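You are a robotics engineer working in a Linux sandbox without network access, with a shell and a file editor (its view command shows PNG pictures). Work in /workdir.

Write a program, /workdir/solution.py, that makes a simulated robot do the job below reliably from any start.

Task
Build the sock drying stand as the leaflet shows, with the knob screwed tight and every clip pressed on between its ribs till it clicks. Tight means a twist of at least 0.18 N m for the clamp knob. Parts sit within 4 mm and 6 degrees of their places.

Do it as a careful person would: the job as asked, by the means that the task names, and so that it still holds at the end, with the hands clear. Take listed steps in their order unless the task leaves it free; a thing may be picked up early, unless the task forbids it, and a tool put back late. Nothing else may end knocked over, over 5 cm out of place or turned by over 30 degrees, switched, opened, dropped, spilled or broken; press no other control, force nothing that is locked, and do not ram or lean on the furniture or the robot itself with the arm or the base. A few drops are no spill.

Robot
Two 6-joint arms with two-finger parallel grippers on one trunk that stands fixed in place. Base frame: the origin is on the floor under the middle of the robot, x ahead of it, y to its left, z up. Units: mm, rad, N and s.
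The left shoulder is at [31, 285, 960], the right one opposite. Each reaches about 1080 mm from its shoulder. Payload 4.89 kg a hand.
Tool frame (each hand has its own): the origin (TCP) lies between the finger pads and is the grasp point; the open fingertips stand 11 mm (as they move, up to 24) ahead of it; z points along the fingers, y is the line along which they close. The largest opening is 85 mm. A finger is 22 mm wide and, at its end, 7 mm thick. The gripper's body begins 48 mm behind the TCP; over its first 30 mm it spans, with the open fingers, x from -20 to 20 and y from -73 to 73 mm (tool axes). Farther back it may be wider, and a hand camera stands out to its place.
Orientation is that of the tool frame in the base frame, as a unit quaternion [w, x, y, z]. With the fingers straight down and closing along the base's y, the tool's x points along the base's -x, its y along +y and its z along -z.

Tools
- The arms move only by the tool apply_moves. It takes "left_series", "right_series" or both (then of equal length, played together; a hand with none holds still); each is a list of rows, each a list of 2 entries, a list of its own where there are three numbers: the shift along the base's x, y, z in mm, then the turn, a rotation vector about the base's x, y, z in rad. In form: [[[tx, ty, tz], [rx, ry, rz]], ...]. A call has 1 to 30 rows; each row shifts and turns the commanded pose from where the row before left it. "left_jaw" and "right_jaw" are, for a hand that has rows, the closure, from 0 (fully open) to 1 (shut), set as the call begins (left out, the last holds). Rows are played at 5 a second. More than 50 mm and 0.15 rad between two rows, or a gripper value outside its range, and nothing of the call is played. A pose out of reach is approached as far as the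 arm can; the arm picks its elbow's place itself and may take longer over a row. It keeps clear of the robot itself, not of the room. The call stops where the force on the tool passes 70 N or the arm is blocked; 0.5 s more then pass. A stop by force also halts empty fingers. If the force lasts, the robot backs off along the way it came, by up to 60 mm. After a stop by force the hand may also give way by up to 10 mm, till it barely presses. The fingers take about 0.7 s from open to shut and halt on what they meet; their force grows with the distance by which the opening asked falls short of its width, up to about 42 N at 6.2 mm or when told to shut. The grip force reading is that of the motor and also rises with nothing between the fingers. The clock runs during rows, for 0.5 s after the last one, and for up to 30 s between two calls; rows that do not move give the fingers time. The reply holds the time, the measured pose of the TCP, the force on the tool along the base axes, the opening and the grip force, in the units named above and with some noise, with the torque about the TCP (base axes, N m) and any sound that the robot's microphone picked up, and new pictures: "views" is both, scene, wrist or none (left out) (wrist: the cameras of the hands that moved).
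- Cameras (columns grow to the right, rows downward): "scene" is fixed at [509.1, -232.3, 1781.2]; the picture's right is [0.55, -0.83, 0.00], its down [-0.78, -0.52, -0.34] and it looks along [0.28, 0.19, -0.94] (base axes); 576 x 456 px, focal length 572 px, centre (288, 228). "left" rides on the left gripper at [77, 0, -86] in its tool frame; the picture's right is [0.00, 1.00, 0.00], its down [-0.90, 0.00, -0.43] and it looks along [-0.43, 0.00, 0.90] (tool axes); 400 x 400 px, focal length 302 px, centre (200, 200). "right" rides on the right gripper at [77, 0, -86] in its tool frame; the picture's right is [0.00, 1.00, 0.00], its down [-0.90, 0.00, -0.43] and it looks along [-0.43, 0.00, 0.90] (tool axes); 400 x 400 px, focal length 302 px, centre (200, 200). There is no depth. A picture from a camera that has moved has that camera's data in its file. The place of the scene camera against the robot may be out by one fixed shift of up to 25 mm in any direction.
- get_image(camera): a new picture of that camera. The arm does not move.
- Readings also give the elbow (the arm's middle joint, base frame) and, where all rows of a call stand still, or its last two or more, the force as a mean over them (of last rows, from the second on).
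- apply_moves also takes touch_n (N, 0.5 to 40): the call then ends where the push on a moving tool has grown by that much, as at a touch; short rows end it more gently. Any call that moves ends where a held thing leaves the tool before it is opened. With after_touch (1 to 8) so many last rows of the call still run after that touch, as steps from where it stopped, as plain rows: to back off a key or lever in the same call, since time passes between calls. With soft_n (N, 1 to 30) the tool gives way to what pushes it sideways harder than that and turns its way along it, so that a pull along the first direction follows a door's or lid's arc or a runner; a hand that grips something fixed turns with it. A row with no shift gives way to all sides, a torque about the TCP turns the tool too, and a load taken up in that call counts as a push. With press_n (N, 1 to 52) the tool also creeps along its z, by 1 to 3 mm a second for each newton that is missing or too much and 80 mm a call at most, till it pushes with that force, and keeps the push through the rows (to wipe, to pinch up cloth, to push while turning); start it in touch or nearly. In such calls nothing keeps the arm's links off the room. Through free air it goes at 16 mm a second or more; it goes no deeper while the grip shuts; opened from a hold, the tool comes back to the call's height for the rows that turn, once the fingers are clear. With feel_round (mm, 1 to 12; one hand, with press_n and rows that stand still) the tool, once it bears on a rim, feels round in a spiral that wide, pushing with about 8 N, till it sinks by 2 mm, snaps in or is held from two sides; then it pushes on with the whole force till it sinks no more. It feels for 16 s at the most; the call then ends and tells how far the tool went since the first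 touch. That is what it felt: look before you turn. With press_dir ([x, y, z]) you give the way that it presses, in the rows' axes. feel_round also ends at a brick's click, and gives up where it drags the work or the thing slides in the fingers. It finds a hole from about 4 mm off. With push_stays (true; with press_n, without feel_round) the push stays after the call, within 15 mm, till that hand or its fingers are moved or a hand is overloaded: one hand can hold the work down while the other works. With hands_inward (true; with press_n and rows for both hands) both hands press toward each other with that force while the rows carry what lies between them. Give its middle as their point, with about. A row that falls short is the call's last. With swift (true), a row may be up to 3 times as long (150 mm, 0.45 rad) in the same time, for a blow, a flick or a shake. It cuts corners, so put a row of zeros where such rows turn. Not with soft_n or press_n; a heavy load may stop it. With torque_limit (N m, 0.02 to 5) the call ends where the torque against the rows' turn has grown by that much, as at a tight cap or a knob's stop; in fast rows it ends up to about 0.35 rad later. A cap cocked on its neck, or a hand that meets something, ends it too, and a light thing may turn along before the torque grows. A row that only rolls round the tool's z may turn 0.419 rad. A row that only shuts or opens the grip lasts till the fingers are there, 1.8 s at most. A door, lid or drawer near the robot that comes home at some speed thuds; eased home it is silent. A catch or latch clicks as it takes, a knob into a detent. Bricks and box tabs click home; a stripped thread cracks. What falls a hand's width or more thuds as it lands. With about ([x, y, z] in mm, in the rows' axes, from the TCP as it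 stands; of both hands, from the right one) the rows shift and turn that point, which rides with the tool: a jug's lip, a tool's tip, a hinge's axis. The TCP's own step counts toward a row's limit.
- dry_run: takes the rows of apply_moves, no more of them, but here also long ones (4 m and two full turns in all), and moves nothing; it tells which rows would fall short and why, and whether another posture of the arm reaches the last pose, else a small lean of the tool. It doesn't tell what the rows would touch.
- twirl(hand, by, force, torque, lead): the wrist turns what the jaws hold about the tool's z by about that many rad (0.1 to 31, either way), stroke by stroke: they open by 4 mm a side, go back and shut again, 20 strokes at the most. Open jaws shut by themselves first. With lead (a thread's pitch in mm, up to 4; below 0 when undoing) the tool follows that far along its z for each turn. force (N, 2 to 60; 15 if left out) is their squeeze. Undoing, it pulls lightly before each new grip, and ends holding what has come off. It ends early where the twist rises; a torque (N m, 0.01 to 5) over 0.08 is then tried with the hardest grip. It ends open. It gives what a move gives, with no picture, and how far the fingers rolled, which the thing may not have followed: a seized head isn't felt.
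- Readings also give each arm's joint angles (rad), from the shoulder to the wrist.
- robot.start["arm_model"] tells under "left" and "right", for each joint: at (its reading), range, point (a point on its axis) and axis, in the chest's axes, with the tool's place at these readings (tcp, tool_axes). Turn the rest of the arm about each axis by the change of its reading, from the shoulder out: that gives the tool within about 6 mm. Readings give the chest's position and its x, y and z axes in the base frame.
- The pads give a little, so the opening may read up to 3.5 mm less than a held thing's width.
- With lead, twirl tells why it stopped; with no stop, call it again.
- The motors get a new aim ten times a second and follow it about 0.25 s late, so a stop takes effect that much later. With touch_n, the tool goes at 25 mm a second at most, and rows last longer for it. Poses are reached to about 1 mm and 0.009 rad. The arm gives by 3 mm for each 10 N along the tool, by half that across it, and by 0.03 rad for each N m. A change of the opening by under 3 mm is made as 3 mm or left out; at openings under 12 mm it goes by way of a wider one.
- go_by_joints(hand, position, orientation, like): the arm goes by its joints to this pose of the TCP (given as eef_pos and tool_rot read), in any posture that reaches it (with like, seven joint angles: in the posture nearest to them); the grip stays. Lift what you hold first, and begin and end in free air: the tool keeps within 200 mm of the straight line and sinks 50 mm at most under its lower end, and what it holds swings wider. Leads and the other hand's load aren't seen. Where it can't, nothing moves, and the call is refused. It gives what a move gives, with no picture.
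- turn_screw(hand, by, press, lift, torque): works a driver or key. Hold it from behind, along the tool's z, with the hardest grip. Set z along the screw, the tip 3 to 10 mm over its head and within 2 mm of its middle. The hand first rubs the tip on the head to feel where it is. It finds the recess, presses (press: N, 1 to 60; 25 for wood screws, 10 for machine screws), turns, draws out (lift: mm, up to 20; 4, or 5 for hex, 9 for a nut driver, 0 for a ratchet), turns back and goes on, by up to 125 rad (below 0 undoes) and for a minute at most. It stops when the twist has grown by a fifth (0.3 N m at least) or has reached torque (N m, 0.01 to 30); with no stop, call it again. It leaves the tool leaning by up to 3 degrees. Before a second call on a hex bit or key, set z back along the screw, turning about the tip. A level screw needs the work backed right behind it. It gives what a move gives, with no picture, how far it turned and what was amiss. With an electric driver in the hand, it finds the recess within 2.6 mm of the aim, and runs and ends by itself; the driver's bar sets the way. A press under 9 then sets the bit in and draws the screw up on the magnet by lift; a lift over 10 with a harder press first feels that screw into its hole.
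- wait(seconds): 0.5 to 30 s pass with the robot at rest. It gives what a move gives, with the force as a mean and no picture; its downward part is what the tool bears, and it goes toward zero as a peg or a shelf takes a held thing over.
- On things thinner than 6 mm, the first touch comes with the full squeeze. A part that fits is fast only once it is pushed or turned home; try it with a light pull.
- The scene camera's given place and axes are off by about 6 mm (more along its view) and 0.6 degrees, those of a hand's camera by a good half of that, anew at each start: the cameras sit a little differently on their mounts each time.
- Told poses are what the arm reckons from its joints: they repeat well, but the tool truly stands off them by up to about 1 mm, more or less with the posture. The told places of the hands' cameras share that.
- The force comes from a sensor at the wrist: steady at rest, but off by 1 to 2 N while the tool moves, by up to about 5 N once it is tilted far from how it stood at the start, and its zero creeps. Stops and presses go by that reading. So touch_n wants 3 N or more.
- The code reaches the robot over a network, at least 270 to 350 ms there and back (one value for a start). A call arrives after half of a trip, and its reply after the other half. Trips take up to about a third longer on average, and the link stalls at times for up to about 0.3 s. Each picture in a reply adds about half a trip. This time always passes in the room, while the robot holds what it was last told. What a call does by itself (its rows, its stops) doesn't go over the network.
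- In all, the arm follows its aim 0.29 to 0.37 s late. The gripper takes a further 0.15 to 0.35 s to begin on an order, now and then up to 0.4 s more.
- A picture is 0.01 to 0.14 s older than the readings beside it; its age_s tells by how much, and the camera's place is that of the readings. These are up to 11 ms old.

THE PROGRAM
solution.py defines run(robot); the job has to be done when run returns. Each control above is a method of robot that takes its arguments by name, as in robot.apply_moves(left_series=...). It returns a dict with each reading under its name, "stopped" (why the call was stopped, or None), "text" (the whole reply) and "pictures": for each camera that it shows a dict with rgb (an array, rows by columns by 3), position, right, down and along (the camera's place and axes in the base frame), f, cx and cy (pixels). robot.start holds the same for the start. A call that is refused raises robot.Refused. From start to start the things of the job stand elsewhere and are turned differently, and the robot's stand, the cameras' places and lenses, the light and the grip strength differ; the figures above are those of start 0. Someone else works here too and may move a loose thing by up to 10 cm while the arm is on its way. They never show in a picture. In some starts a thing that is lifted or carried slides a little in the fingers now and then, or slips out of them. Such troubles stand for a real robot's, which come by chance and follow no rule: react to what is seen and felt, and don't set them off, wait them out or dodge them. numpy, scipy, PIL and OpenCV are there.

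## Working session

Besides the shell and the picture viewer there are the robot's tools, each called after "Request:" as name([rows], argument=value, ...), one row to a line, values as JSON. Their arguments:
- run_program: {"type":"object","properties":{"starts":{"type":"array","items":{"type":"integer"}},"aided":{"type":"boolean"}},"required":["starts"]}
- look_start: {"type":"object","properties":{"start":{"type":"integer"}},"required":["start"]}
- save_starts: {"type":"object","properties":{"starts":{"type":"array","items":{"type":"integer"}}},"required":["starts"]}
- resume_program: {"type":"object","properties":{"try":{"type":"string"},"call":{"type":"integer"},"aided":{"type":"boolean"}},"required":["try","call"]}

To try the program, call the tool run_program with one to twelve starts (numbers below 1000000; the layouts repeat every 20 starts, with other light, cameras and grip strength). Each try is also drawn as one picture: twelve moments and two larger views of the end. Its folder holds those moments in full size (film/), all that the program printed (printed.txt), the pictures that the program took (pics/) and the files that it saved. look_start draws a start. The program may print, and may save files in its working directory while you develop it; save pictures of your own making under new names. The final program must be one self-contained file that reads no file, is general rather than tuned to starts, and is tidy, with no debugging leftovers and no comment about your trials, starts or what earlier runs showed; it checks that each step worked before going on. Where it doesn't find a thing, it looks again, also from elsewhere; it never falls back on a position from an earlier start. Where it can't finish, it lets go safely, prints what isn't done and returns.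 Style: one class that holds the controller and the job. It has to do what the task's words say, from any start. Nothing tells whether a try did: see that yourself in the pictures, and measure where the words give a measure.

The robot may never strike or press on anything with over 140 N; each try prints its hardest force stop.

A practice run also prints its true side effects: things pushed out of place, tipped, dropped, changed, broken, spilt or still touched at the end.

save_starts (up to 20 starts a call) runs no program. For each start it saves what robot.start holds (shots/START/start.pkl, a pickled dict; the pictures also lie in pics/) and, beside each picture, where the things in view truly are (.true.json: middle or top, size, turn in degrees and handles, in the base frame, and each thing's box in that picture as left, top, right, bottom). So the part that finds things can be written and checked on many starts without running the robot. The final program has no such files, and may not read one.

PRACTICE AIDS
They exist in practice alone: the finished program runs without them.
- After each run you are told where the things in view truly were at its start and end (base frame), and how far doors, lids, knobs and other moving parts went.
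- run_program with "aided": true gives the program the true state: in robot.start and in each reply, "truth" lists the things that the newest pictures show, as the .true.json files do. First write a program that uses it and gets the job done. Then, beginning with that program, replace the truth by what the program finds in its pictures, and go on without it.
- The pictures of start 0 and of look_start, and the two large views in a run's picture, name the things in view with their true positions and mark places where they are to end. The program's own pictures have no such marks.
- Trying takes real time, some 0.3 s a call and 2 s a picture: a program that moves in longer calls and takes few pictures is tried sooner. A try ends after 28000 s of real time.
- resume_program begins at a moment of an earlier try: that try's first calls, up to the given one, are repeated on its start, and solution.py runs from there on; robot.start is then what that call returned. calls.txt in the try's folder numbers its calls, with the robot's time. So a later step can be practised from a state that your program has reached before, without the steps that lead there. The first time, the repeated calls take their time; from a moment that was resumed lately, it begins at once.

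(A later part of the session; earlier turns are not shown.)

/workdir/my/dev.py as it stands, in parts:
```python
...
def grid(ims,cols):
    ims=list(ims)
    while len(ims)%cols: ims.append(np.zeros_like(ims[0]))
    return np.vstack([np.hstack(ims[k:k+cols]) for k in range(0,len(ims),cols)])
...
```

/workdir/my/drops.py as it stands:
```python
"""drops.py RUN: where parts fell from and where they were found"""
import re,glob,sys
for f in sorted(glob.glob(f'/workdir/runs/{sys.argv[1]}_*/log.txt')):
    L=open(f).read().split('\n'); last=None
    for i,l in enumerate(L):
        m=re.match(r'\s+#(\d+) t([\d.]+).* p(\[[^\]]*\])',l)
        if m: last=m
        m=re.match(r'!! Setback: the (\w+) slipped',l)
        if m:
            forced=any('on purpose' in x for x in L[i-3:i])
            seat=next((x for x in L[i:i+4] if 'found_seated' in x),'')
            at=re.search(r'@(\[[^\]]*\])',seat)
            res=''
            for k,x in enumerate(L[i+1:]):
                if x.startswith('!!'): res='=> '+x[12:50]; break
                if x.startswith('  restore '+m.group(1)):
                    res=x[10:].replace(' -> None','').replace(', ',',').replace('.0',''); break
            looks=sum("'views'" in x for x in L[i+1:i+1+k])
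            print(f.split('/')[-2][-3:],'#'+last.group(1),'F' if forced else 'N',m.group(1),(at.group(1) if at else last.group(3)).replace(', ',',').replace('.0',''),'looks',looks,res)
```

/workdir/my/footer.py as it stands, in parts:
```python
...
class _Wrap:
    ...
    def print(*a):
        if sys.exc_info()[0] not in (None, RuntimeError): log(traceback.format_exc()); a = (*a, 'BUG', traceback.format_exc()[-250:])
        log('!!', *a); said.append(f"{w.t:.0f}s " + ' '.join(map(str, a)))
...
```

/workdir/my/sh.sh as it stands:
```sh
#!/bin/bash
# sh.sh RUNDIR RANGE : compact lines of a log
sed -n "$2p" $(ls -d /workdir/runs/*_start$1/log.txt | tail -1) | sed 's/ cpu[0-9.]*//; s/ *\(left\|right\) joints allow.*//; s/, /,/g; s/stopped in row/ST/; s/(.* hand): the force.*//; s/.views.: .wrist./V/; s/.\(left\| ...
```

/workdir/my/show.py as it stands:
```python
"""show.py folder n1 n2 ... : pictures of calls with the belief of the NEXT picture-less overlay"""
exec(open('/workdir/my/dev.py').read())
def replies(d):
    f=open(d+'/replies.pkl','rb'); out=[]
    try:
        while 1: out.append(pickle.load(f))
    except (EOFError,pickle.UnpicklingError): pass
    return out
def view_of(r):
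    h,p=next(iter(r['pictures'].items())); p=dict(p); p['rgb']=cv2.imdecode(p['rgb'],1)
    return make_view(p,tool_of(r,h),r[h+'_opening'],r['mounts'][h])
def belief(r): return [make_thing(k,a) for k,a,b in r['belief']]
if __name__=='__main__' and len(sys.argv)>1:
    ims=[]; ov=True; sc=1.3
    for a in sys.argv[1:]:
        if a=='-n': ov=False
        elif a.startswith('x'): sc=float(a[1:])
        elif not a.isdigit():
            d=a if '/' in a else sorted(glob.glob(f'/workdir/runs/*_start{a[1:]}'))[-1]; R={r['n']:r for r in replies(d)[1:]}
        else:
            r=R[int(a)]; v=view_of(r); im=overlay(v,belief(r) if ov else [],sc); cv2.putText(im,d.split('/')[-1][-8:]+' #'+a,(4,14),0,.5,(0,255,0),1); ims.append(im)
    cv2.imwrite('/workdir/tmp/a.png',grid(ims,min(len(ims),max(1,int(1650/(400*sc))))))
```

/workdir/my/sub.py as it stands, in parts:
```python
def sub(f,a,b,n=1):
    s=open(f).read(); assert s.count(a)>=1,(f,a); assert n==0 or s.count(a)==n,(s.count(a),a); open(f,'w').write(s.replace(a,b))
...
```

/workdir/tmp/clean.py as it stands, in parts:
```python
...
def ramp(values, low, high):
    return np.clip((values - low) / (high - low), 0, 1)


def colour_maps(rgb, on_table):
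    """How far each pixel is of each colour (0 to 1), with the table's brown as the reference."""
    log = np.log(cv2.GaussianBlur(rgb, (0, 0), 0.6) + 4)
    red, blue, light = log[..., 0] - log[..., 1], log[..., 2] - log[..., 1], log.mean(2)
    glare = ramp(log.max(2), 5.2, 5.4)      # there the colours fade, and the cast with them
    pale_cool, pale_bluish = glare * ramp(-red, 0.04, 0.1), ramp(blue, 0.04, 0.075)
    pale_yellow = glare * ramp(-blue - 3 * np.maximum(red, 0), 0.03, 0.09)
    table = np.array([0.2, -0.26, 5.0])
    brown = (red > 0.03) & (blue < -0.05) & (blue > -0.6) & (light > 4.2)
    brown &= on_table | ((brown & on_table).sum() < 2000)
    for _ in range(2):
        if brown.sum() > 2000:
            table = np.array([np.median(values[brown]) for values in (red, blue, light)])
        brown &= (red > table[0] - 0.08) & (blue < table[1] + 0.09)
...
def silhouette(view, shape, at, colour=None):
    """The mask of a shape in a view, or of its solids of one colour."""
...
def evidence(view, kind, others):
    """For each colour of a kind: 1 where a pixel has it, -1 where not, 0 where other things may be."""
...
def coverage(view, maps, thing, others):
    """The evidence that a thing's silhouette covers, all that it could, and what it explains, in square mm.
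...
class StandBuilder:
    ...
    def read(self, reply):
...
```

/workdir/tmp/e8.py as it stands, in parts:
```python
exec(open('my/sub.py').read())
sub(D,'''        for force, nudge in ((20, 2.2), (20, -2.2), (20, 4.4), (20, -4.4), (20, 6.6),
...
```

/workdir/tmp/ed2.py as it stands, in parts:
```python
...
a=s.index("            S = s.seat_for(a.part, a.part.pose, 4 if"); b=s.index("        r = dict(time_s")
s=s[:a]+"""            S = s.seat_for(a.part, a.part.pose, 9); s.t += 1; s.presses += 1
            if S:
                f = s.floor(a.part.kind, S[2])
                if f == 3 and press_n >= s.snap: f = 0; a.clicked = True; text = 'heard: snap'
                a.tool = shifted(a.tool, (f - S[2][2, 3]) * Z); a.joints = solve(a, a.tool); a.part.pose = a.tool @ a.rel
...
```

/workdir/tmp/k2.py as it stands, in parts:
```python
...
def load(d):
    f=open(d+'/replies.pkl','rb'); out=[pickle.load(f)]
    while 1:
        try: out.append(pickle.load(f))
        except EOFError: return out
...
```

View /workdir/tmp/a.png

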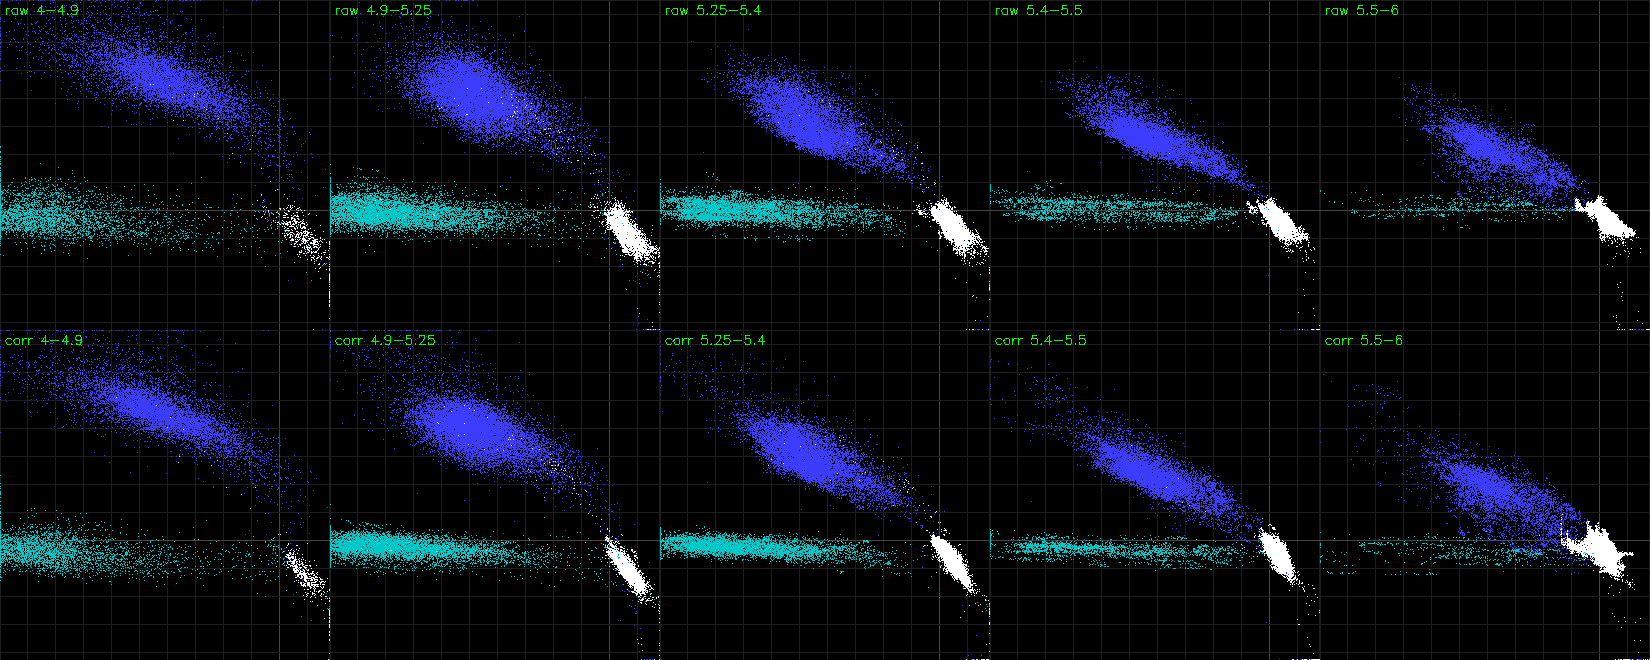

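```bash
cd /workdir; export OPENBLAS_NUM_THREADS=1; cat my/sub.py; python3 my/colour.py | cut -c1-200 > tmp/c0.txt; python3 - <<'EOF'
exec(open('my/sub.py').read())
sub(B,"ramp(blue, 0.04, 0.075)","ramp(blue + 0.15 * red, 0.015, 0.05)")
EOF
python3 my/colour.py | cut -c1-200 > tmp/c1.txt; grep -E '^(hub|knob|blue|pole)' tmp/c0.txt tmp/c1.txt
```

```text
def sub(f,a,b,n=1):
    s=open(f).read(); assert s.count(a)>=1,(f,a); assert n==0 or s.count(a)==n,(s.count(a),a); open(f,'w').write(s.replace(a,b))
A,B,C,D=['/workdir/src/'+x for x in('a_geom.py','b_vision.py','c_plan.py','d_job.py')]
F,M='/workdir/my/footer.py','/workdir/my/mock.py'
tmp/c0.txt:blue    n 328 share [0.75 0.82 0.92] 12r:0.67 208r:0.68 243r:0.73 12r:0.75 | cover [0.8  0.94 0.98] 243r:0.55 12r:0.76 208r:0.77 12r:0.79 | area [2.9 3.5 5. ]
tmp/c0.txt:hub     n  54 share [0.93 0.95 1.  ] 265r:0.93 221r:0.93 259r:0.95 214r:0.96 | cover [0.95 0.96 0.99] 10r:0.95 254r:0.95 270r:0.95 264r:0.97 | area [3.  3.8 4.4]
tmp/c0.txt:knob    n  18 share [0.87 0.88 0.95] 270r:0.87 274r:0.89 246r:0.90 258r:0.91 | cover [0.99 0.99 0.99] 254r:0.99 246r:0.99 258r:0.99 270r:0.99 | area [3.2 3.6 3.9]
tmp/c0.txt:pole    n  82 share [0.92 0.94 0.97] 229l:0.92 249l:0.92 268l:0.93 238l:0.94 | cover [0.92 0.93 0.96] 229l:0.92 246l:0.93 239l:0.93 249l:0.93 | area [2.5 2.8 3.3]
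tmp/c1.txt:blue    n 328 share [0.71 0.82 0.92] 243r:0.62 208r:0.68 243r:0.68 12r:0.70 | cover [0.78 0.94 0.98] 243r:0.44 243r:0.76 208r:0.77 12r:0.77 | area [2.8 3.5 5. ]
tmp/c1.txt:hub     n  54 share [0.93 0.96 1.  ] 265r:0.93 221r:0.93 214r:0.96 274r:0.96 | cover [0.95 0.96 0.99] 10r:0.95 254r:0.95 270r:0.95 264r:0.97 | area [3.5 4.  4.4]
tmp/c1.txt:knob    n  18 share [0.87 0.88 0.95] 270r:0.87 274r:0.89 246r:0.91 258r:0.91 | cover [0.99 0.99 0.99] 254r:0.99 258r:0.99 246r:0.99 270r:0.99 | area [3.7 3.7 3.9]
tmp/c1.txt:pole    n  82 share [0.92 0.94 0.97] 229l:0.92 249l:0.92 268l:0.93 238l:0.94 | cover [0.92 0.93 0.96] 229l:0.92 246l:0.93 239l:0.93 249l:0.93 | area [2.5 2.8 3.3]
```

```bash
cd /workdir; export OPENBLAS_NUM_THREADS=1; cat > my/tb3.py <<'EOF'
import pickle,numpy as np
O=pickle.load(open('tmp/tb.pkl','rb'))
ramp=lambda v,a,b: np.clip((v-a)/(b-a),0,1)
def bluish(L,table,pb):
    red,blue=L[:,0]-L[:,1],L[:,2]-L[:,1]; glare=ramp(L.max(1),5.2,5.4); p=pb(red,blue,L.max(1))
    gain=.46/np.clip(table[0]-table[1]+.12,.28,.46); red,blue=gain*(red-table[0])+.2,gain*(blue-table[1])-.26
    return (1-glare)*ramp((blue+.26)/np.maximum(.2-red,.05),.45,.58)+glare*p
for nm,pb in dict(old=lambda r,b,m:ramp(b,.04,.075),a=lambda r,b,m:ramp(b+.15*r,.015,.05),b=lambda r,b,m:ramp(b+.25*np.minimum(r+.25,0),.04,.075),c=lambda r,b,m:ramp(b+.25*r*ramp(m,5.53,5.47),.02,.06),d=lambda r,b,m:ramp(b+.2*r*ramp(m,5.53,5.47),.03,.065)).items():
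    T=[(bluish(L,t,pb).mean(),n) for k,n,t,L in O if k in('hub','knob')]; Bl=[(1-bluish(L,t,pb).mean(),n) for k,n,t,L in O if k=='blue']
    print(nm,'teal',round(np.mean([x for x,_ in T]),4),[f'{n}:{x:.2f}' for x,n in sorted(T)[::-1][:4]],'blue',round(np.mean([x for x,_ in Bl]),4),[f'{n}:{x:.2f}' for x,n in sorted(Bl)[::-1][:6]])
EOF
python3 my/tb3.py
```

```text
old teal 0.022 ['320#33:0.61', '320#59:0.53', '303#161:0.50', '327#213:0.49'] blue 0.0098 ['110#383:0.72', '117#309:0.65', '322#278:0.63', '337#338:0.57', '303#219:0.57', '301#241:0.50']
a teal 0.0125 ['323#65:0.17', '326#150:0.16', '311#59:0.15', '337#167:0.15'] blue 0.0112 ['110#383:0.72', '117#309:0.65', '322#278:0.63', '112#11:0.58', '337#338:0.57', '303#219:0.57']
b teal 0.0127 ['320#53:0.22', '323#65:0.17', '326#150:0.16', '311#59:0.15'] blue 0.0116 ['110#383:0.72', '117#309:0.65', '322#278:0.63', '337#338:0.57', '303#219:0.57', '243r:0.55']
c teal 0.0149 ['320#53:0.50', '320#59:0.36', '111#86:0.30', '110#293:0.25'] blue 0.0081 ['110#383:0.72', '117#309:0.65', '322#278:0.63', '337#338:0.57', '303#219:0.57', '301#241:0.50']
d teal 0.0141 ['320#53:0.47', '320#59:0.35', '111#86:0.18', '323#65:0.17'] blue 0.0089 ['110#383:0.72', '117#309:0.65', '322#278:0.63', '337#338:0.57', '303#219:0.57', '301#241:0.50']
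```

```bash
cd /workdir; export OPENBLAS_NUM_THREADS=1; cat my/cases.py; cat my/score.py; python3 my/drops.py 017 | cut -c1-190 | head -70
```

```text
"""cases.py RUN: pictures with the things whose belief agrees with the truth -> tmp/casesRUN.pkl"""
exec(open('/workdir/my/show.py').read().split("if __name__")[0])
def mid(t): return middle_of(t) if t.kind!='arm' else placed(t.pose,(62,0,-1.5))
out=[]
for d in sorted(glob.glob(f'runs/{sys.argv[1]}_*')):
    R=[r for r in replies(d)[1:] if r['pictures']]
    if len(R)<8: continue
    for i,r in enumerate(R):
        T=r.get('truth'); T=T['things'] if isinstance(T,dict) else T
        if not T: continue
        good=[];bad=[]
        for t in T:
            k=kind_of(t)
            c=[(b,bb[2]) for rr in R[i:i+2]+R[6:7] for b,bb in zip(belief(rr),rr['belief']) if b.kind==k and norm(mid(b)-t['centre'])<4.5 and abs(np.degrees(np.arccos(np.clip(b.pose[2,2],-1,1)))-t['tilt'])<4]
            if c:
                b,base=min(c,key=lambda b:norm(mid(b[0])-t['centre'])); good.append((k,b.pose,base,t))
            else: bad.append(t)
        h=next(iter(r['pictures']))
        rr={k:r[k] for k in ('pictures','n',h+'_eef_pos',h+'_tool_rot',h+'_opening')}; rr['mounts']=R[max(i,7)]['mounts']
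        out.append(dict(start=d.split('start')[-1],r=rr,good=good,bad=bad,fixed=[(k,a) for k,a,b in R[max(i,6)]['belief'] if k in('leaflet','batten')]))
pickle.dump(out,open(f'tmp/cases{sys.argv[1]}.pkl','wb')); print(len(out))
"""score.py RUN [find]: share of the fits of things that are truly there; with find, how find() does"""
exec(open('/workdir/my/show.py').read().split("if __name__")[0])
import collections, multiprocessing
def mid(t): return middle_of(t) if t.kind!='arm' else placed(t.pose,(62,0,-1.5))
C=[c for run in sys.argv[1].split(',') for c in pickle.load(open(f'tmp/cases{run}.pkl','rb'))]
def work(j):
    c=C[j]; r=c['r']; v=view_of(r); out=[]
    things=[make_thing(k,a) for k,a,b,t in c['good']]; fixed=[make_thing(k,a) for k,a in c['fixed'] if k=='leaflet' or not any(t.kind==k for t in things)]
    if 'find' in sys.argv:
        if r[next(iter(r['pictures']))+'_opening']<84 or j%2: return out
        for t in [g[3] for g in c['good']]+c['bad']:
            k=kind_of(t); m=np.array(t['centre'])
            if k not in RESTS or t['foot_top_z'][0]>770 or k=='pole' and t['tilt']<45: continue
            px=project(v,m)
            if abs(px[0]-200)>110 or not 70<px[1]<230 or norm(v.eye-m)>450 or (k in('foot','batten') and r['n']<7): continue
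            oth=[x for x in things if norm(mid(x)-m)>6]+[f for f in fixed if f.kind!=k]
            f=[x for x in find([v],k,oth,1,m) if norm(mid(x)-m)<60]
            ok=f and norm(mid(f[0])-m)<6 and abs(np.degrees(np.arccos(np.clip(f[0].pose[2,2],-1,1)))-t['tilt'])<6
            out.append((k,'ok' if ok else 'wrong' if f else 'none',c['start'],r['n'],t['centre'],t['tilt']))
        return out
    for th,(k,a,base,t) in zip(things,c['good']):
        m=middle_of(th)
        if norm(v.eye-m)>300 or np.abs(project(v,m)-v.centre).max()>140: continue
        res=fit(v,[th],[v.gripper]+without(things,th)+fixed,(2,2,1.5,.01,.01,.03))
        where='built' if base else 'held' if t['foot_top_z'][0]>775 else 'lying'
        if res.count>25: out.append((k+' '+where,res.share,res.weakest,c['start'],r['n'],res.count))
    return out
with multiprocessing.Pool(2) as p: O=[o for os_ in p.map(work,range(len(C)),8) for o in os_]
G=collections.defaultdict(list)
for o in O: G[o[0]].append(o)
for k in sorted(G):
    if 'find' in sys.argv:
        print(k,collections.Counter(o[1] for o in G[k]),[f'{o[2]}#{o[3]}{o[1][0]}' for o in G[k] if o[1]!='ok'][:16])
    else:
        s=np.array([o[1] for o in G[k]]); w=np.array([o[2] for o in G[k]]); low=sorted(G[k],key=lambda o:o[1])[:6]
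        print(f'{k:13s} n{len(s):4d} share p2 {np.percentile(s,2):.2f} p10 {np.percentile(s,10):.2f} med {np.median(s):.2f} fail {((s<.6)|(w<.3)).mean():.3f}',' '.join(f'{o[3]}#{o[4]}:{o[1]:.2f}' for o in low))
320 #36 F hub [839,-329,812] looks 14 => the hub is nowhere to be seen.
321 #41 F arm [853,260,883] looks 2 arm@[873,327,783] err[-1.9,0.4,5.3] yaw-112/-112 tilt14/20
321 #56 F arm [739,185,840] looks 2 arm@[778,199,746] err[-0.1,-1.3,0] yaw15/15 tilt90/90
321 #255 F yellow [769,-186,971] looks 3 yellow@[889,-151,748] err[-0.5,1.3,0] yaw117/-149 tilt90/90
321 #262 F yellow [862,-218,823] looks 2 yellow@[897,-211,748] err[-1,1.1,0] yaw-150/163 tilt90/90
321 #268 F yellow [870,-279,823] looks 2 yellow@[954,-288,748] err[-0.9,1.4,-0] yaw22/-123 tilt90/90
322 #12 F hub [829,456,812] looks 4 hub@[850,371,740] err[1,-0.6,-0] yaw5/95 tilt0/0
322 #28 F pole [776,78,823] looks 2 pole@[781,99,753] err[0.7,-2.5,-0] yaw-93/151 tilt90/90
322 #74 F arm [756,249,976] looks 3 arm@[759,313,746] err[1.6,-1.5,0] yaw-114/-114 tilt90/90
322 #133 F knob [756,-120,950] looks 2 knob@[821,-159,762] err[2.2,-1.2,-0] yaw-2/1 tilt180/180
323 #20 F pole [837,161,828] looks 2 pole@[896,170,751] err[0.9,-0.7,0.3] yaw79/-11 tilt86/86
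323 #40 F hub [868,-229,909] looks 3 hub@[795,-343,769] err[1.2,1.4,-0] yaw166/-14 tilt90/90
323 #74 F arm [826,419,865] looks 2 arm@[830,442,783] err[0.2,0.5,-0.3] yaw-84/-84 tilt14/14
323 #107 F arm [718,335,975] looks 2 arm@[772,316,746] err[0.2,-1.5,0] yaw-144/-144 tilt90/90
323 #113 F arm [835,302,838] looks 2 arm@[759,324,746] err[0.4,-1,0] yaw-145/-146 tilt90/90
323 #119 F arm [788,349,922] looks 2 arm@[789,372,746] err[0.6,-0,0] yaw-54/-54 tilt90/90
323 #141 F knob [829,-118,964] looks 3 knob@[906,-241,762] err[0.1,0.4,0] yaw1/154 tilt180/180
323 #274 N yellow [960,-193,842] looks 2 yellow@[952,-192,748] err[1,1.2,-0] yaw7/111 tilt90/90
323 #280 N yellow [871,-211,820] looks 2 yellow@[872,-223,748] err[2.5,0.5,0] yaw-104/-46 tilt90/90
324 #67 F arm [692,239,871] looks 2 arm@[705,234,746] err[2.1,1,0] yaw-43/-43 tilt90/90
324 #120 F arm [797,99,964] looks 3 arm@[832,113,746] err[-0.6,2.1,0] yaw25/25 tilt90/90
324 #224 F blue [778,-268,821] looks 2 blue@[844,-249,748] err[0.8,-0.9,0] yaw9/103 tilt90/90
324 #270 N yellow [962,-242,862] looks 2 yellow@[897,-207,748] err[-1.2,0,0] yaw-9/-118 tilt90/90
325 #21 F pole [710.2,-43.2,892.3] looks 4 pole@[774,-53,768] err[0.9,1,-0.1] yaw152/-28 tilt95/95
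325 #38 F pole [706.6,-42.5,892.2] looks 4 pole@[768,-48,768] err[1.1,-0.6,-0.1] yaw152/-28 tilt95/95
325 #104 N arm [881,346,852] looks 2 arm@[884,394,770] err[-0.7,2,0] yaw-102/-102 tilt90/90
325 #111 F arm [846,241,836] looks 2 arm@[846,255,746] err[-0,-1.6,0] yaw138/138 tilt90/90
325 #118 F arm [696,246,848] looks 2 arm@[706,239,746] err[0.6,1.2,0] yaw-82/-82 tilt90/90
325 #159 F arm [906,236,829] looks 2 arm@[850,214,757] err[1.8,1.2,0.5] yaw-70/-70 tilt180/180
325 #165 F arm [851,228,923] looks 2 arm@[839,160,746] err[0.4,-2.6,0] yaw125/126 tilt90/90
325 #179 N arm [754,116,961] looks 2 arm@[760,148,746] err[-3.3,-1.9,0] yaw19/19 tilt90/90
325 #186 N arm [738,162,838] looks 2 arm@[758,147,746] err[-1.1,-2.2,0] yaw34/34 tilt90/90
325 #226 F knob [789,-322,916] looks 13 => the knob is nowhere to be seen.
326 #20 F pole [780,91,828] looks 11 pole@[913,168,753] err[18.5,95.6,-0] yaw47/-126 tilt90/90
326 #187 F knob [794,-130,974] looks 2 knob@[770,-197,740] err[1.2,-0.1,-0] yaw-1/39 tilt0/0
326 #283 F blue [748,-89,1010] looks 2 blue@[801,-5,775] err[0.7,51.2,-172] yaw-32/-13 tilt90/0
327 #20 N pole [786,46,850] looks 3 pole@[826,60,753] err[1.4,1.6,-0] yaw173/27 tilt90/90
327 #63 F arm [834,103,960] looks 2 arm@[843,140,746] err[0.8,2.7,0] yaw-61/-61 tilt90/90
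327 #78 N arm [748,227,823] looks 2 arm@[740,243,746] err[0.3,2,0] yaw67/67 tilt90/90
327 #101 F arm [818,274,819] looks 2 arm@[814,210,746] err[-1.4,-2.1,0] yaw155/155 tilt90/90
327 #116 F arm [782.3,-26.3,1024.9] looks 4 arm@[803,130,760] err[0.5,2.2,0.1] yaw-54/-54 tilt9/9
327 #142 F arm [663.2,-28.8,1032.9] looks 17 => the arm is nowhere to be seen.
329 #12 F hub [789,230,812] looks 3 hub@[776,152,740] err[10.6,-0.4,-24] yaw53/50 tilt0/6
329 #27 F blue [834,-236,847] looks 3 blue@[1058,-226,748] err[2.6,-0.1,0] yaw17/-83 tilt90/90
329 #42 F pole [688,422,829] looks 2 pole@[745,417,753] err[-0.6,-0.4,-0] yaw117/23 tilt90/90
333 #12 F hub [777,146,814] looks 3 hub@[784,67,752] err[-0.1,-0.4,-0] yaw64/64 tilt0/0
335 #28 F pole [805,-40,853] looks 3 pole@[859,-35,753] err[-1.4,1.9,-0] yaw27/76 tilt90/90
335 #36 F pole [877,-64,917] looks 3 pole@[929,-11,753] err[-0.6,0.5,-0] yaw41/-166 tilt90/90
335 #65 F hub [761,-72,1001] looks 3 hub@[831,-110,740] err[0.4,-3.4,-6] yaw73/-109 tilt0/13
335 #133 N arm [876,361,848] looks 2 arm@[886,266,778] err[0.6,0.8,17.5] yaw87/-92 tilt180/0
337 #82 F pole [796,247,820] looks 2 pole@[816,281,756] err[-1.1,-0.9,0.1] yaw79/-11 tilt87/87
337 #139 F arm [757,-62,1023] looks 2 arm@[746,-55,766] err[-0.3,-2.1,-0.6] yaw-93/-93 tilt90/87
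```

```bash
cd /workdir; export OPENBLAS_NUM_THREADS=1; for s in 329 335 326; do echo $s; grep -n "wrist" runs/017_start$s/log.txt | sed 's/.*#\([0-9]*\) .*/\1/' | tr '\n' ' ' | cut -c1-420; echo; done; my/sh.sh 329 14,70 200 | grep -v '^    #' | head -32
```

```text
329
1 2 3 4 5 6 8 9 13 14 15 16 19 22 24 28 29 30 32 33 35 36 38 39 43 44 45 46 47 48 49 50 51 52 53 55 57 59 60 61 63 64 65 66 67 68 69 70 71 73 75 77 78 79 81 82 83 84 85 86 87 88 89 91 93 95 96 97 

335
1 2 3 4 5 6 8 9 15 16 22 24 25 29 30 31 32 33 37 39 40 42 45 48 49 50 53 60 62 66 67 68 69 70 71 72 73 74 75 76 77 78 79 81 83 84 85 86 87 88 89 90 91 92 93 94 96 97 98 99 100 101 102 103 104 105 106 107 108 109 110 111 114 119 121 124 129 130 133 134 135 136 139 140 144 146 151 153 156 157 161 163 168 169 170 171 172 173 174 176 178 180 181 183 185 187 189 190 191 192 193 194 196 197 198 199 201 203 205 207 209 210 

326
1 2 3 4 5 6 8 9 15 16 17 21 22 23 24 25 26 27 28 29 30 31 32 33 34 35 36 37 38 39 40 41 42 43 44 45 46 47 48 49 50 51 54 57 58 59 62 67 68 71 74 75 78 113 124 125 128 133 134 137 138 142 145 150 152 153 154 155 158 163 165 166 169 170 174 177 182 184 188 189 190 193 198 242 243 246 252 253 256 261 263 266 272 273 276 279 280 284 286 287 288 290 291 292 295 298 299 302 308 309 312 317 318 321 327 328 331 337 338 342 3

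  refit hub@[723.0,22.0,740.0] -> fit(n306 s0.97 w0.95) err[-0.0,0.6,-0.0] yaw39/39.0 tilt0/0
take left hub@[723.0,22.0,740.0] .
set_down left [789.3,229.9,740.0] hd60.0 up[0.0,0.0,1.0] [726.1,21.7,838.3] hd129.2 up[-0.0,0.0,-1.0]
** dropped on purpose
!! Setback: the hub slipped out of the hand.
search 
  found_seated hub@[789.0,230.0,812.0] -> False err[66.1,209.0,71.6] yaw60/39.0 tilt0/0
  second_look hub@[776.0,152.0,740.0] -> [775.6,151.6,740.0] hd52.7 up[0.0,-0.0,1.0] err[10.6,-0.4,-24.0] yaw53/50.0 tilt0/6
  restore hub@[776.0,152.0,740.0] -> None err[10.6,-0.4,-24.0] yaw53/50.0 tilt0/6
carry_out plan(yellow@[934.0,-36.0,740.0] up[0.0,-0.0,1.0] left w21 dir[0.18,-0.47,-0.87] cost4.3 SETDOWN@[789.3,244.9,740.0] hd90.0 up[0.0,0.0,1.0])
  refit yellow@[930.0,-35.0,740.0] -> fit(n83 s0.99 w0.96) err[0.6,0.6,0.5] yaw109/-71.0 tilt0/0
take left yellow@[930.0,-35.0,740.0] .
set_down left [789.3,244.9,740.0] hd90.0 up[0.0,0.0,1.0] [930.9,-29.1,874.6] hd110.5 up[0.5,-0.0,-0.87]
  see_held yellow@[790.0,245.0,811.0] -> None err[-0.4,0.2,-0.1] yaw90/-90.0 tilt0/0
  refit yellow@[790.0,245.0,740.0] -> fit(n82 s0.98 w0.97) err[0.8,1.0,0.5] yaw90/-90.0 tilt0/0
carry_out plan(blue@[821.0,-218.0,748.0] up[-1.0,-0.0,-0.0] right w21 dir[-0.11,-0.49,-0.87] cost5.3 SETDOWN@[834.3,-235.1,740.0] hd90.0 up[0.0,0.0,1.0])
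  refit blue@[818.0,-218.0,748.0] -> fit(n180 s0.83 w0.54) err[1.3,0.3,0.0] yaw167/-92.0 tilt90/90
take right blue@[818.0,-218.0,748.0] .
set_down right [834.3,-235.1,740.0] hd90.0 up[0.0,0.0,1.0] [833.5,-161.3,841.1] hd77.3 up[0.5,-0.0,-0.87]
** dropped on purpose
!! Setback: the blue slipped out of the hand.
search 
  found_seated blue@[834.0,-236.0,847.0] -> False err[11.5,-44.1,125.7] yaw90/-92.0 tilt0/90
  second_look blue@[1058.0,-226.0,748.0] -> [1057.6,-225.8,748.0] hd-83.6 up[-1.0,0.0,-0.0] err[2.6,-0.1,0.0] yaw17/-83.0 tilt90/90
  restore blue@[1058.0,-226.0,748.0] -> None err[2.6,-0.1,0.0] yaw17/-83.0 tilt90/90
search 
  found_seated hub@[776.0,152.0,740.0] -> False err[10.6,-0.4,-24.0] yaw53/50.0 tilt0/6
  second_look hub@[765.0,158.0,769.0] -> [764.7,157.7,769.0] hd140.4 up[-0.0,1.0,0.0] err[7.4,14.9,-7.0] yaw140/50.0 tilt90/6
  restore hub@[765.0,158.0,769.0] -> None err[7.4,14.9,-7.0] yaw140/50.0 tilt90/6
search 
  found_seated blue@[838.0,-128.0,740.0] -> False err[34.4,-60.7,18.5] yaw90/177.0 tilt0/90
```

```bash
cd /workdir; export OPENBLAS_NUM_THREADS=1; python3 my/show.py x1.0 -n s329 14 15 36 47 s335 67 68 134 135 s326 21 23 286 287
```

```text
(no output)
```

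View /workdir/tmp/a.png

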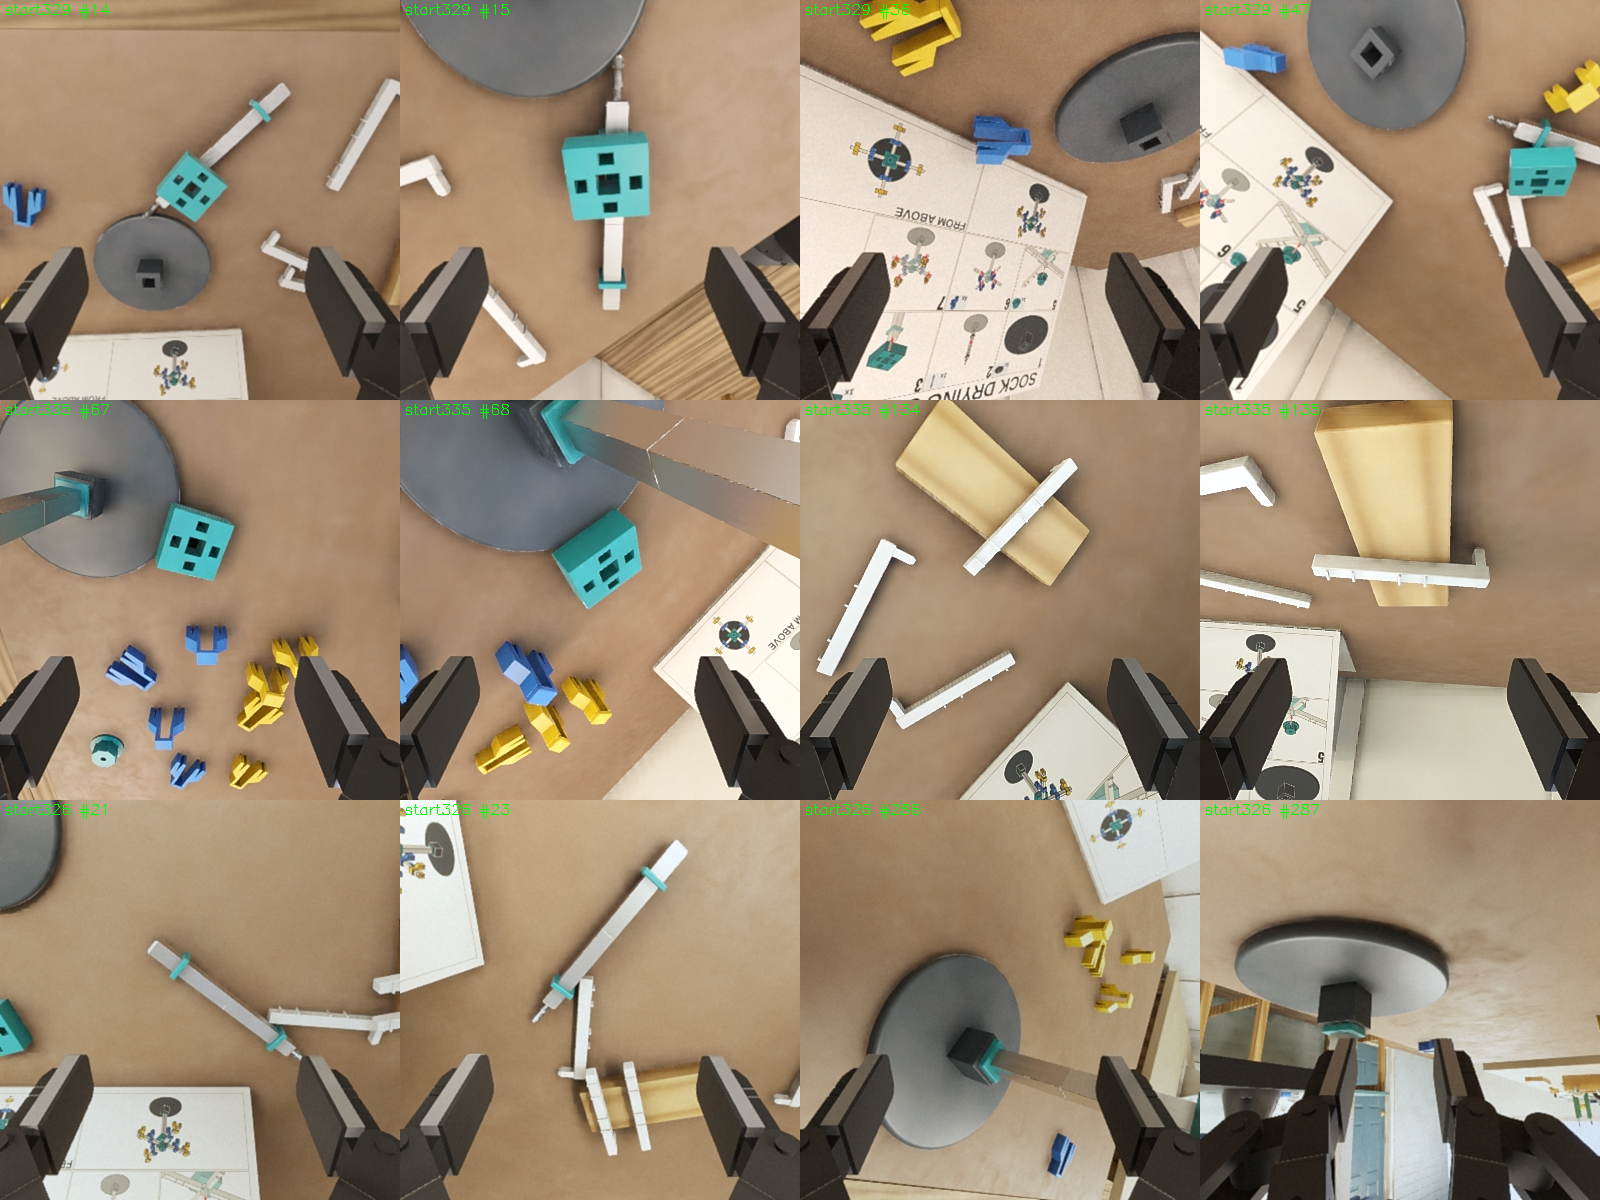

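```bash
cd /workdir; export OPENBLAS_NUM_THREADS=1; cat my/hyp.py; python3 my/hyp.py 335 arm 135,134 | cut -c1-170 | head -30; grep -n -A26 '#133 ' runs/017_start335/log.txt | grep -v '    #' | cut -c1-200
```

```text
"""hyp.py START kind n[,n2..] ...: the judged hypotheses"""
exec(open('/workdir/my/show.py').read().split("if __name__")[0])
def mid(t): return middle_of(t) if t.kind!='arm' else placed(t.pose,(62,0,-1.5))
R={r['n']:r for r in replies(sorted(glob.glob(f'/workdir/runs/*_start{sys.argv[1]}'))[-1])[1:]}
kind=sys.argv[2]
_j=judge
for a in sys.argv[3:]:
    ns=list(map(int,a.split(','))); V=[view_of(R[n]) for n in ns]; r=R[ns[0]]
    T=r['truth']; T=T['things'] if isinstance(T,dict) else T
    t=min([t for t in T if kind_of(t)==kind and t['centre'][2]<830],key=lambda t:norm(project(V[0],np.array(t['centre']))-(200,150)))
    m=np.array(t['centre']); oth=[b for b in belief(r) if not(b.kind==kind and norm(mid(b)-m)<25)]
    print(a,t['centre'],t['yaw'],t['tilt']); H=[]
    def judge(*x):
        h=_j(*x); H.append(h); return h
    f=find(V,kind,oth,1,m)
    for h in sorted(H,key=lambda h:-h.covered*h.share)[:6]:
        print('  ','*' if f and h is f[0] else ' ',(mid(h)-m).round(),'yaw %.0f tilt %.0f'%(np.degrees(np.arctan2(h.pose[1,0],h.pose[0,0])),np.degrees(np.arccos(np.clip(h.pose[2,2],-1,1)))),'cov %.0f expl %.0f share %.2f'%(h.covered,h.explained,h.share),h.fair)
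135,134 [888.0, 327.0, 762.0] -92.0 0
     [1. 1. 1.] yaw -93 tilt 0 cov 4560 expl 4954 share 0.97 True
     [1. 1. 1.] yaw -93 tilt 0 cov 4559 expl 4954 share 0.97 True
   * [ 1.  1. 18.] yaw 87 tilt 180 cov 4649 expl 5373 share 0.90 True
     [ 1.  0. 18.] yaw -93 tilt 180 cov 4562 expl 5369 share 0.87 True
     [-0.  0. 20.] yaw 87 tilt 180 cov 4533 expl 5383 share 0.86 True
     [1. 1. 1.] yaw 87 tilt 0 cov 4296 expl 4907 share 0.89 True
309-!! Setback: the arm slipped out of the hand.
310-search 
311-  found_seated arm@[876.0, 361.0, 848.0] -> False err[6.9, -25.3, 84.5] yaw-73/-92.0 tilt0/0
313-  refit batten@[869.0, 329.0, 740.0] -> fit(n197 s0.93 w0.90) 
315-  second_look arm@[891.0, 390.0, 764.0] -> [885.9, 265.8, 778.0] hd158.3 up[0.0, 0.0, -1.0] err[0.6, 0.8, 0.5] yaw-93/-92.0 tilt0/0
316-  restore arm@[886.0, 266.0, 778.0] -> None err[0.6, 0.8, 17.5] yaw87/-92.0 tilt180/0
317-carry_out plan(arm@[827.0, 230.0, 746.0] up[-0.0, 1.0, -0.0] left w14 dir[0.06, -0.25, -0.97] cost0.4 HANDOVER@[680.0, 189.0, 882.0] seat@[737.0, -48.0, 955.0])
319-  refit arm@[828.0, 227.0, 746.0] -> fit(n194 s0.92 w0.87) err[0.3, 0.6, 0.0] yaw-76/-76.0 tilt90/90
320-take left arm@[828.0, 227.0, 746.0] .
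323-hand_over left plan(arm@[828.0, 227.0, 746.0] up[0.0, 1.0, 0.0] left w14 dir[0.06, -0.25, -0.97] cost0.4 HANDOVER@[680.0, 189.0, 882.0] seat@[737.0, -48.0, 955.0]) [837.9, 155.4, 841.1] hd-76.2 up
325-  see_held arm@[679.0, 189.0, 882.0] -> None err[-0.5, 0.5, -0.4] yaw10/10.0 tilt45/45
327-  refit arm@[679.0, 189.0, 882.0] -> fit(n132 s0.97 w0.95) err[-0.1, 0.4, -0.4] yaw10/10.0 tilt45/46
328-take right arm@[679.0, 189.0, 882.0] .
334-seat_part right . None
```

```bash
cd /workdir; export OPENBLAS_NUM_THREADS=1; cat > tmp/e.py <<'EOF'
import sys; sys.argv=['x','335','arm','135,134']
exec(open('my/hyp.py').read())
H=sorted(H,key=lambda h:-h.covered*h.share)
ims=[]
for h in (H[0],H[2]):
    for v in V:
        mp=evidence(v,'arm',oth); print(np.round(coverage(v,mp,h,oth)))
        im=cv2.resize(np.dstack([((mp['white']+1)*127).astype(np.uint8)]*3),None,fx=2,fy=2)
        s=cv2.resize(silhouette(v,h.shape,h.pose),None,fx=2,fy=2); cv2.drawContours(im,cv2.findContours(s,cv2.RETR_LIST,cv2.CHAIN_APPROX_NONE)[0],-1,(0,0,255),1)
        ims.append(im[50:450,150:750])
cv2.imwrite('tmp/a.png',grid(ims,2))
EOF
python3 tmp/e.py | tail -4
```

```text
[2254. 2762. 2536.    0.]
[2295. 2450. 2443.    0.]
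[2369. 3337. 2915.    0.]
[2287. 2497. 2478.    0.]
```

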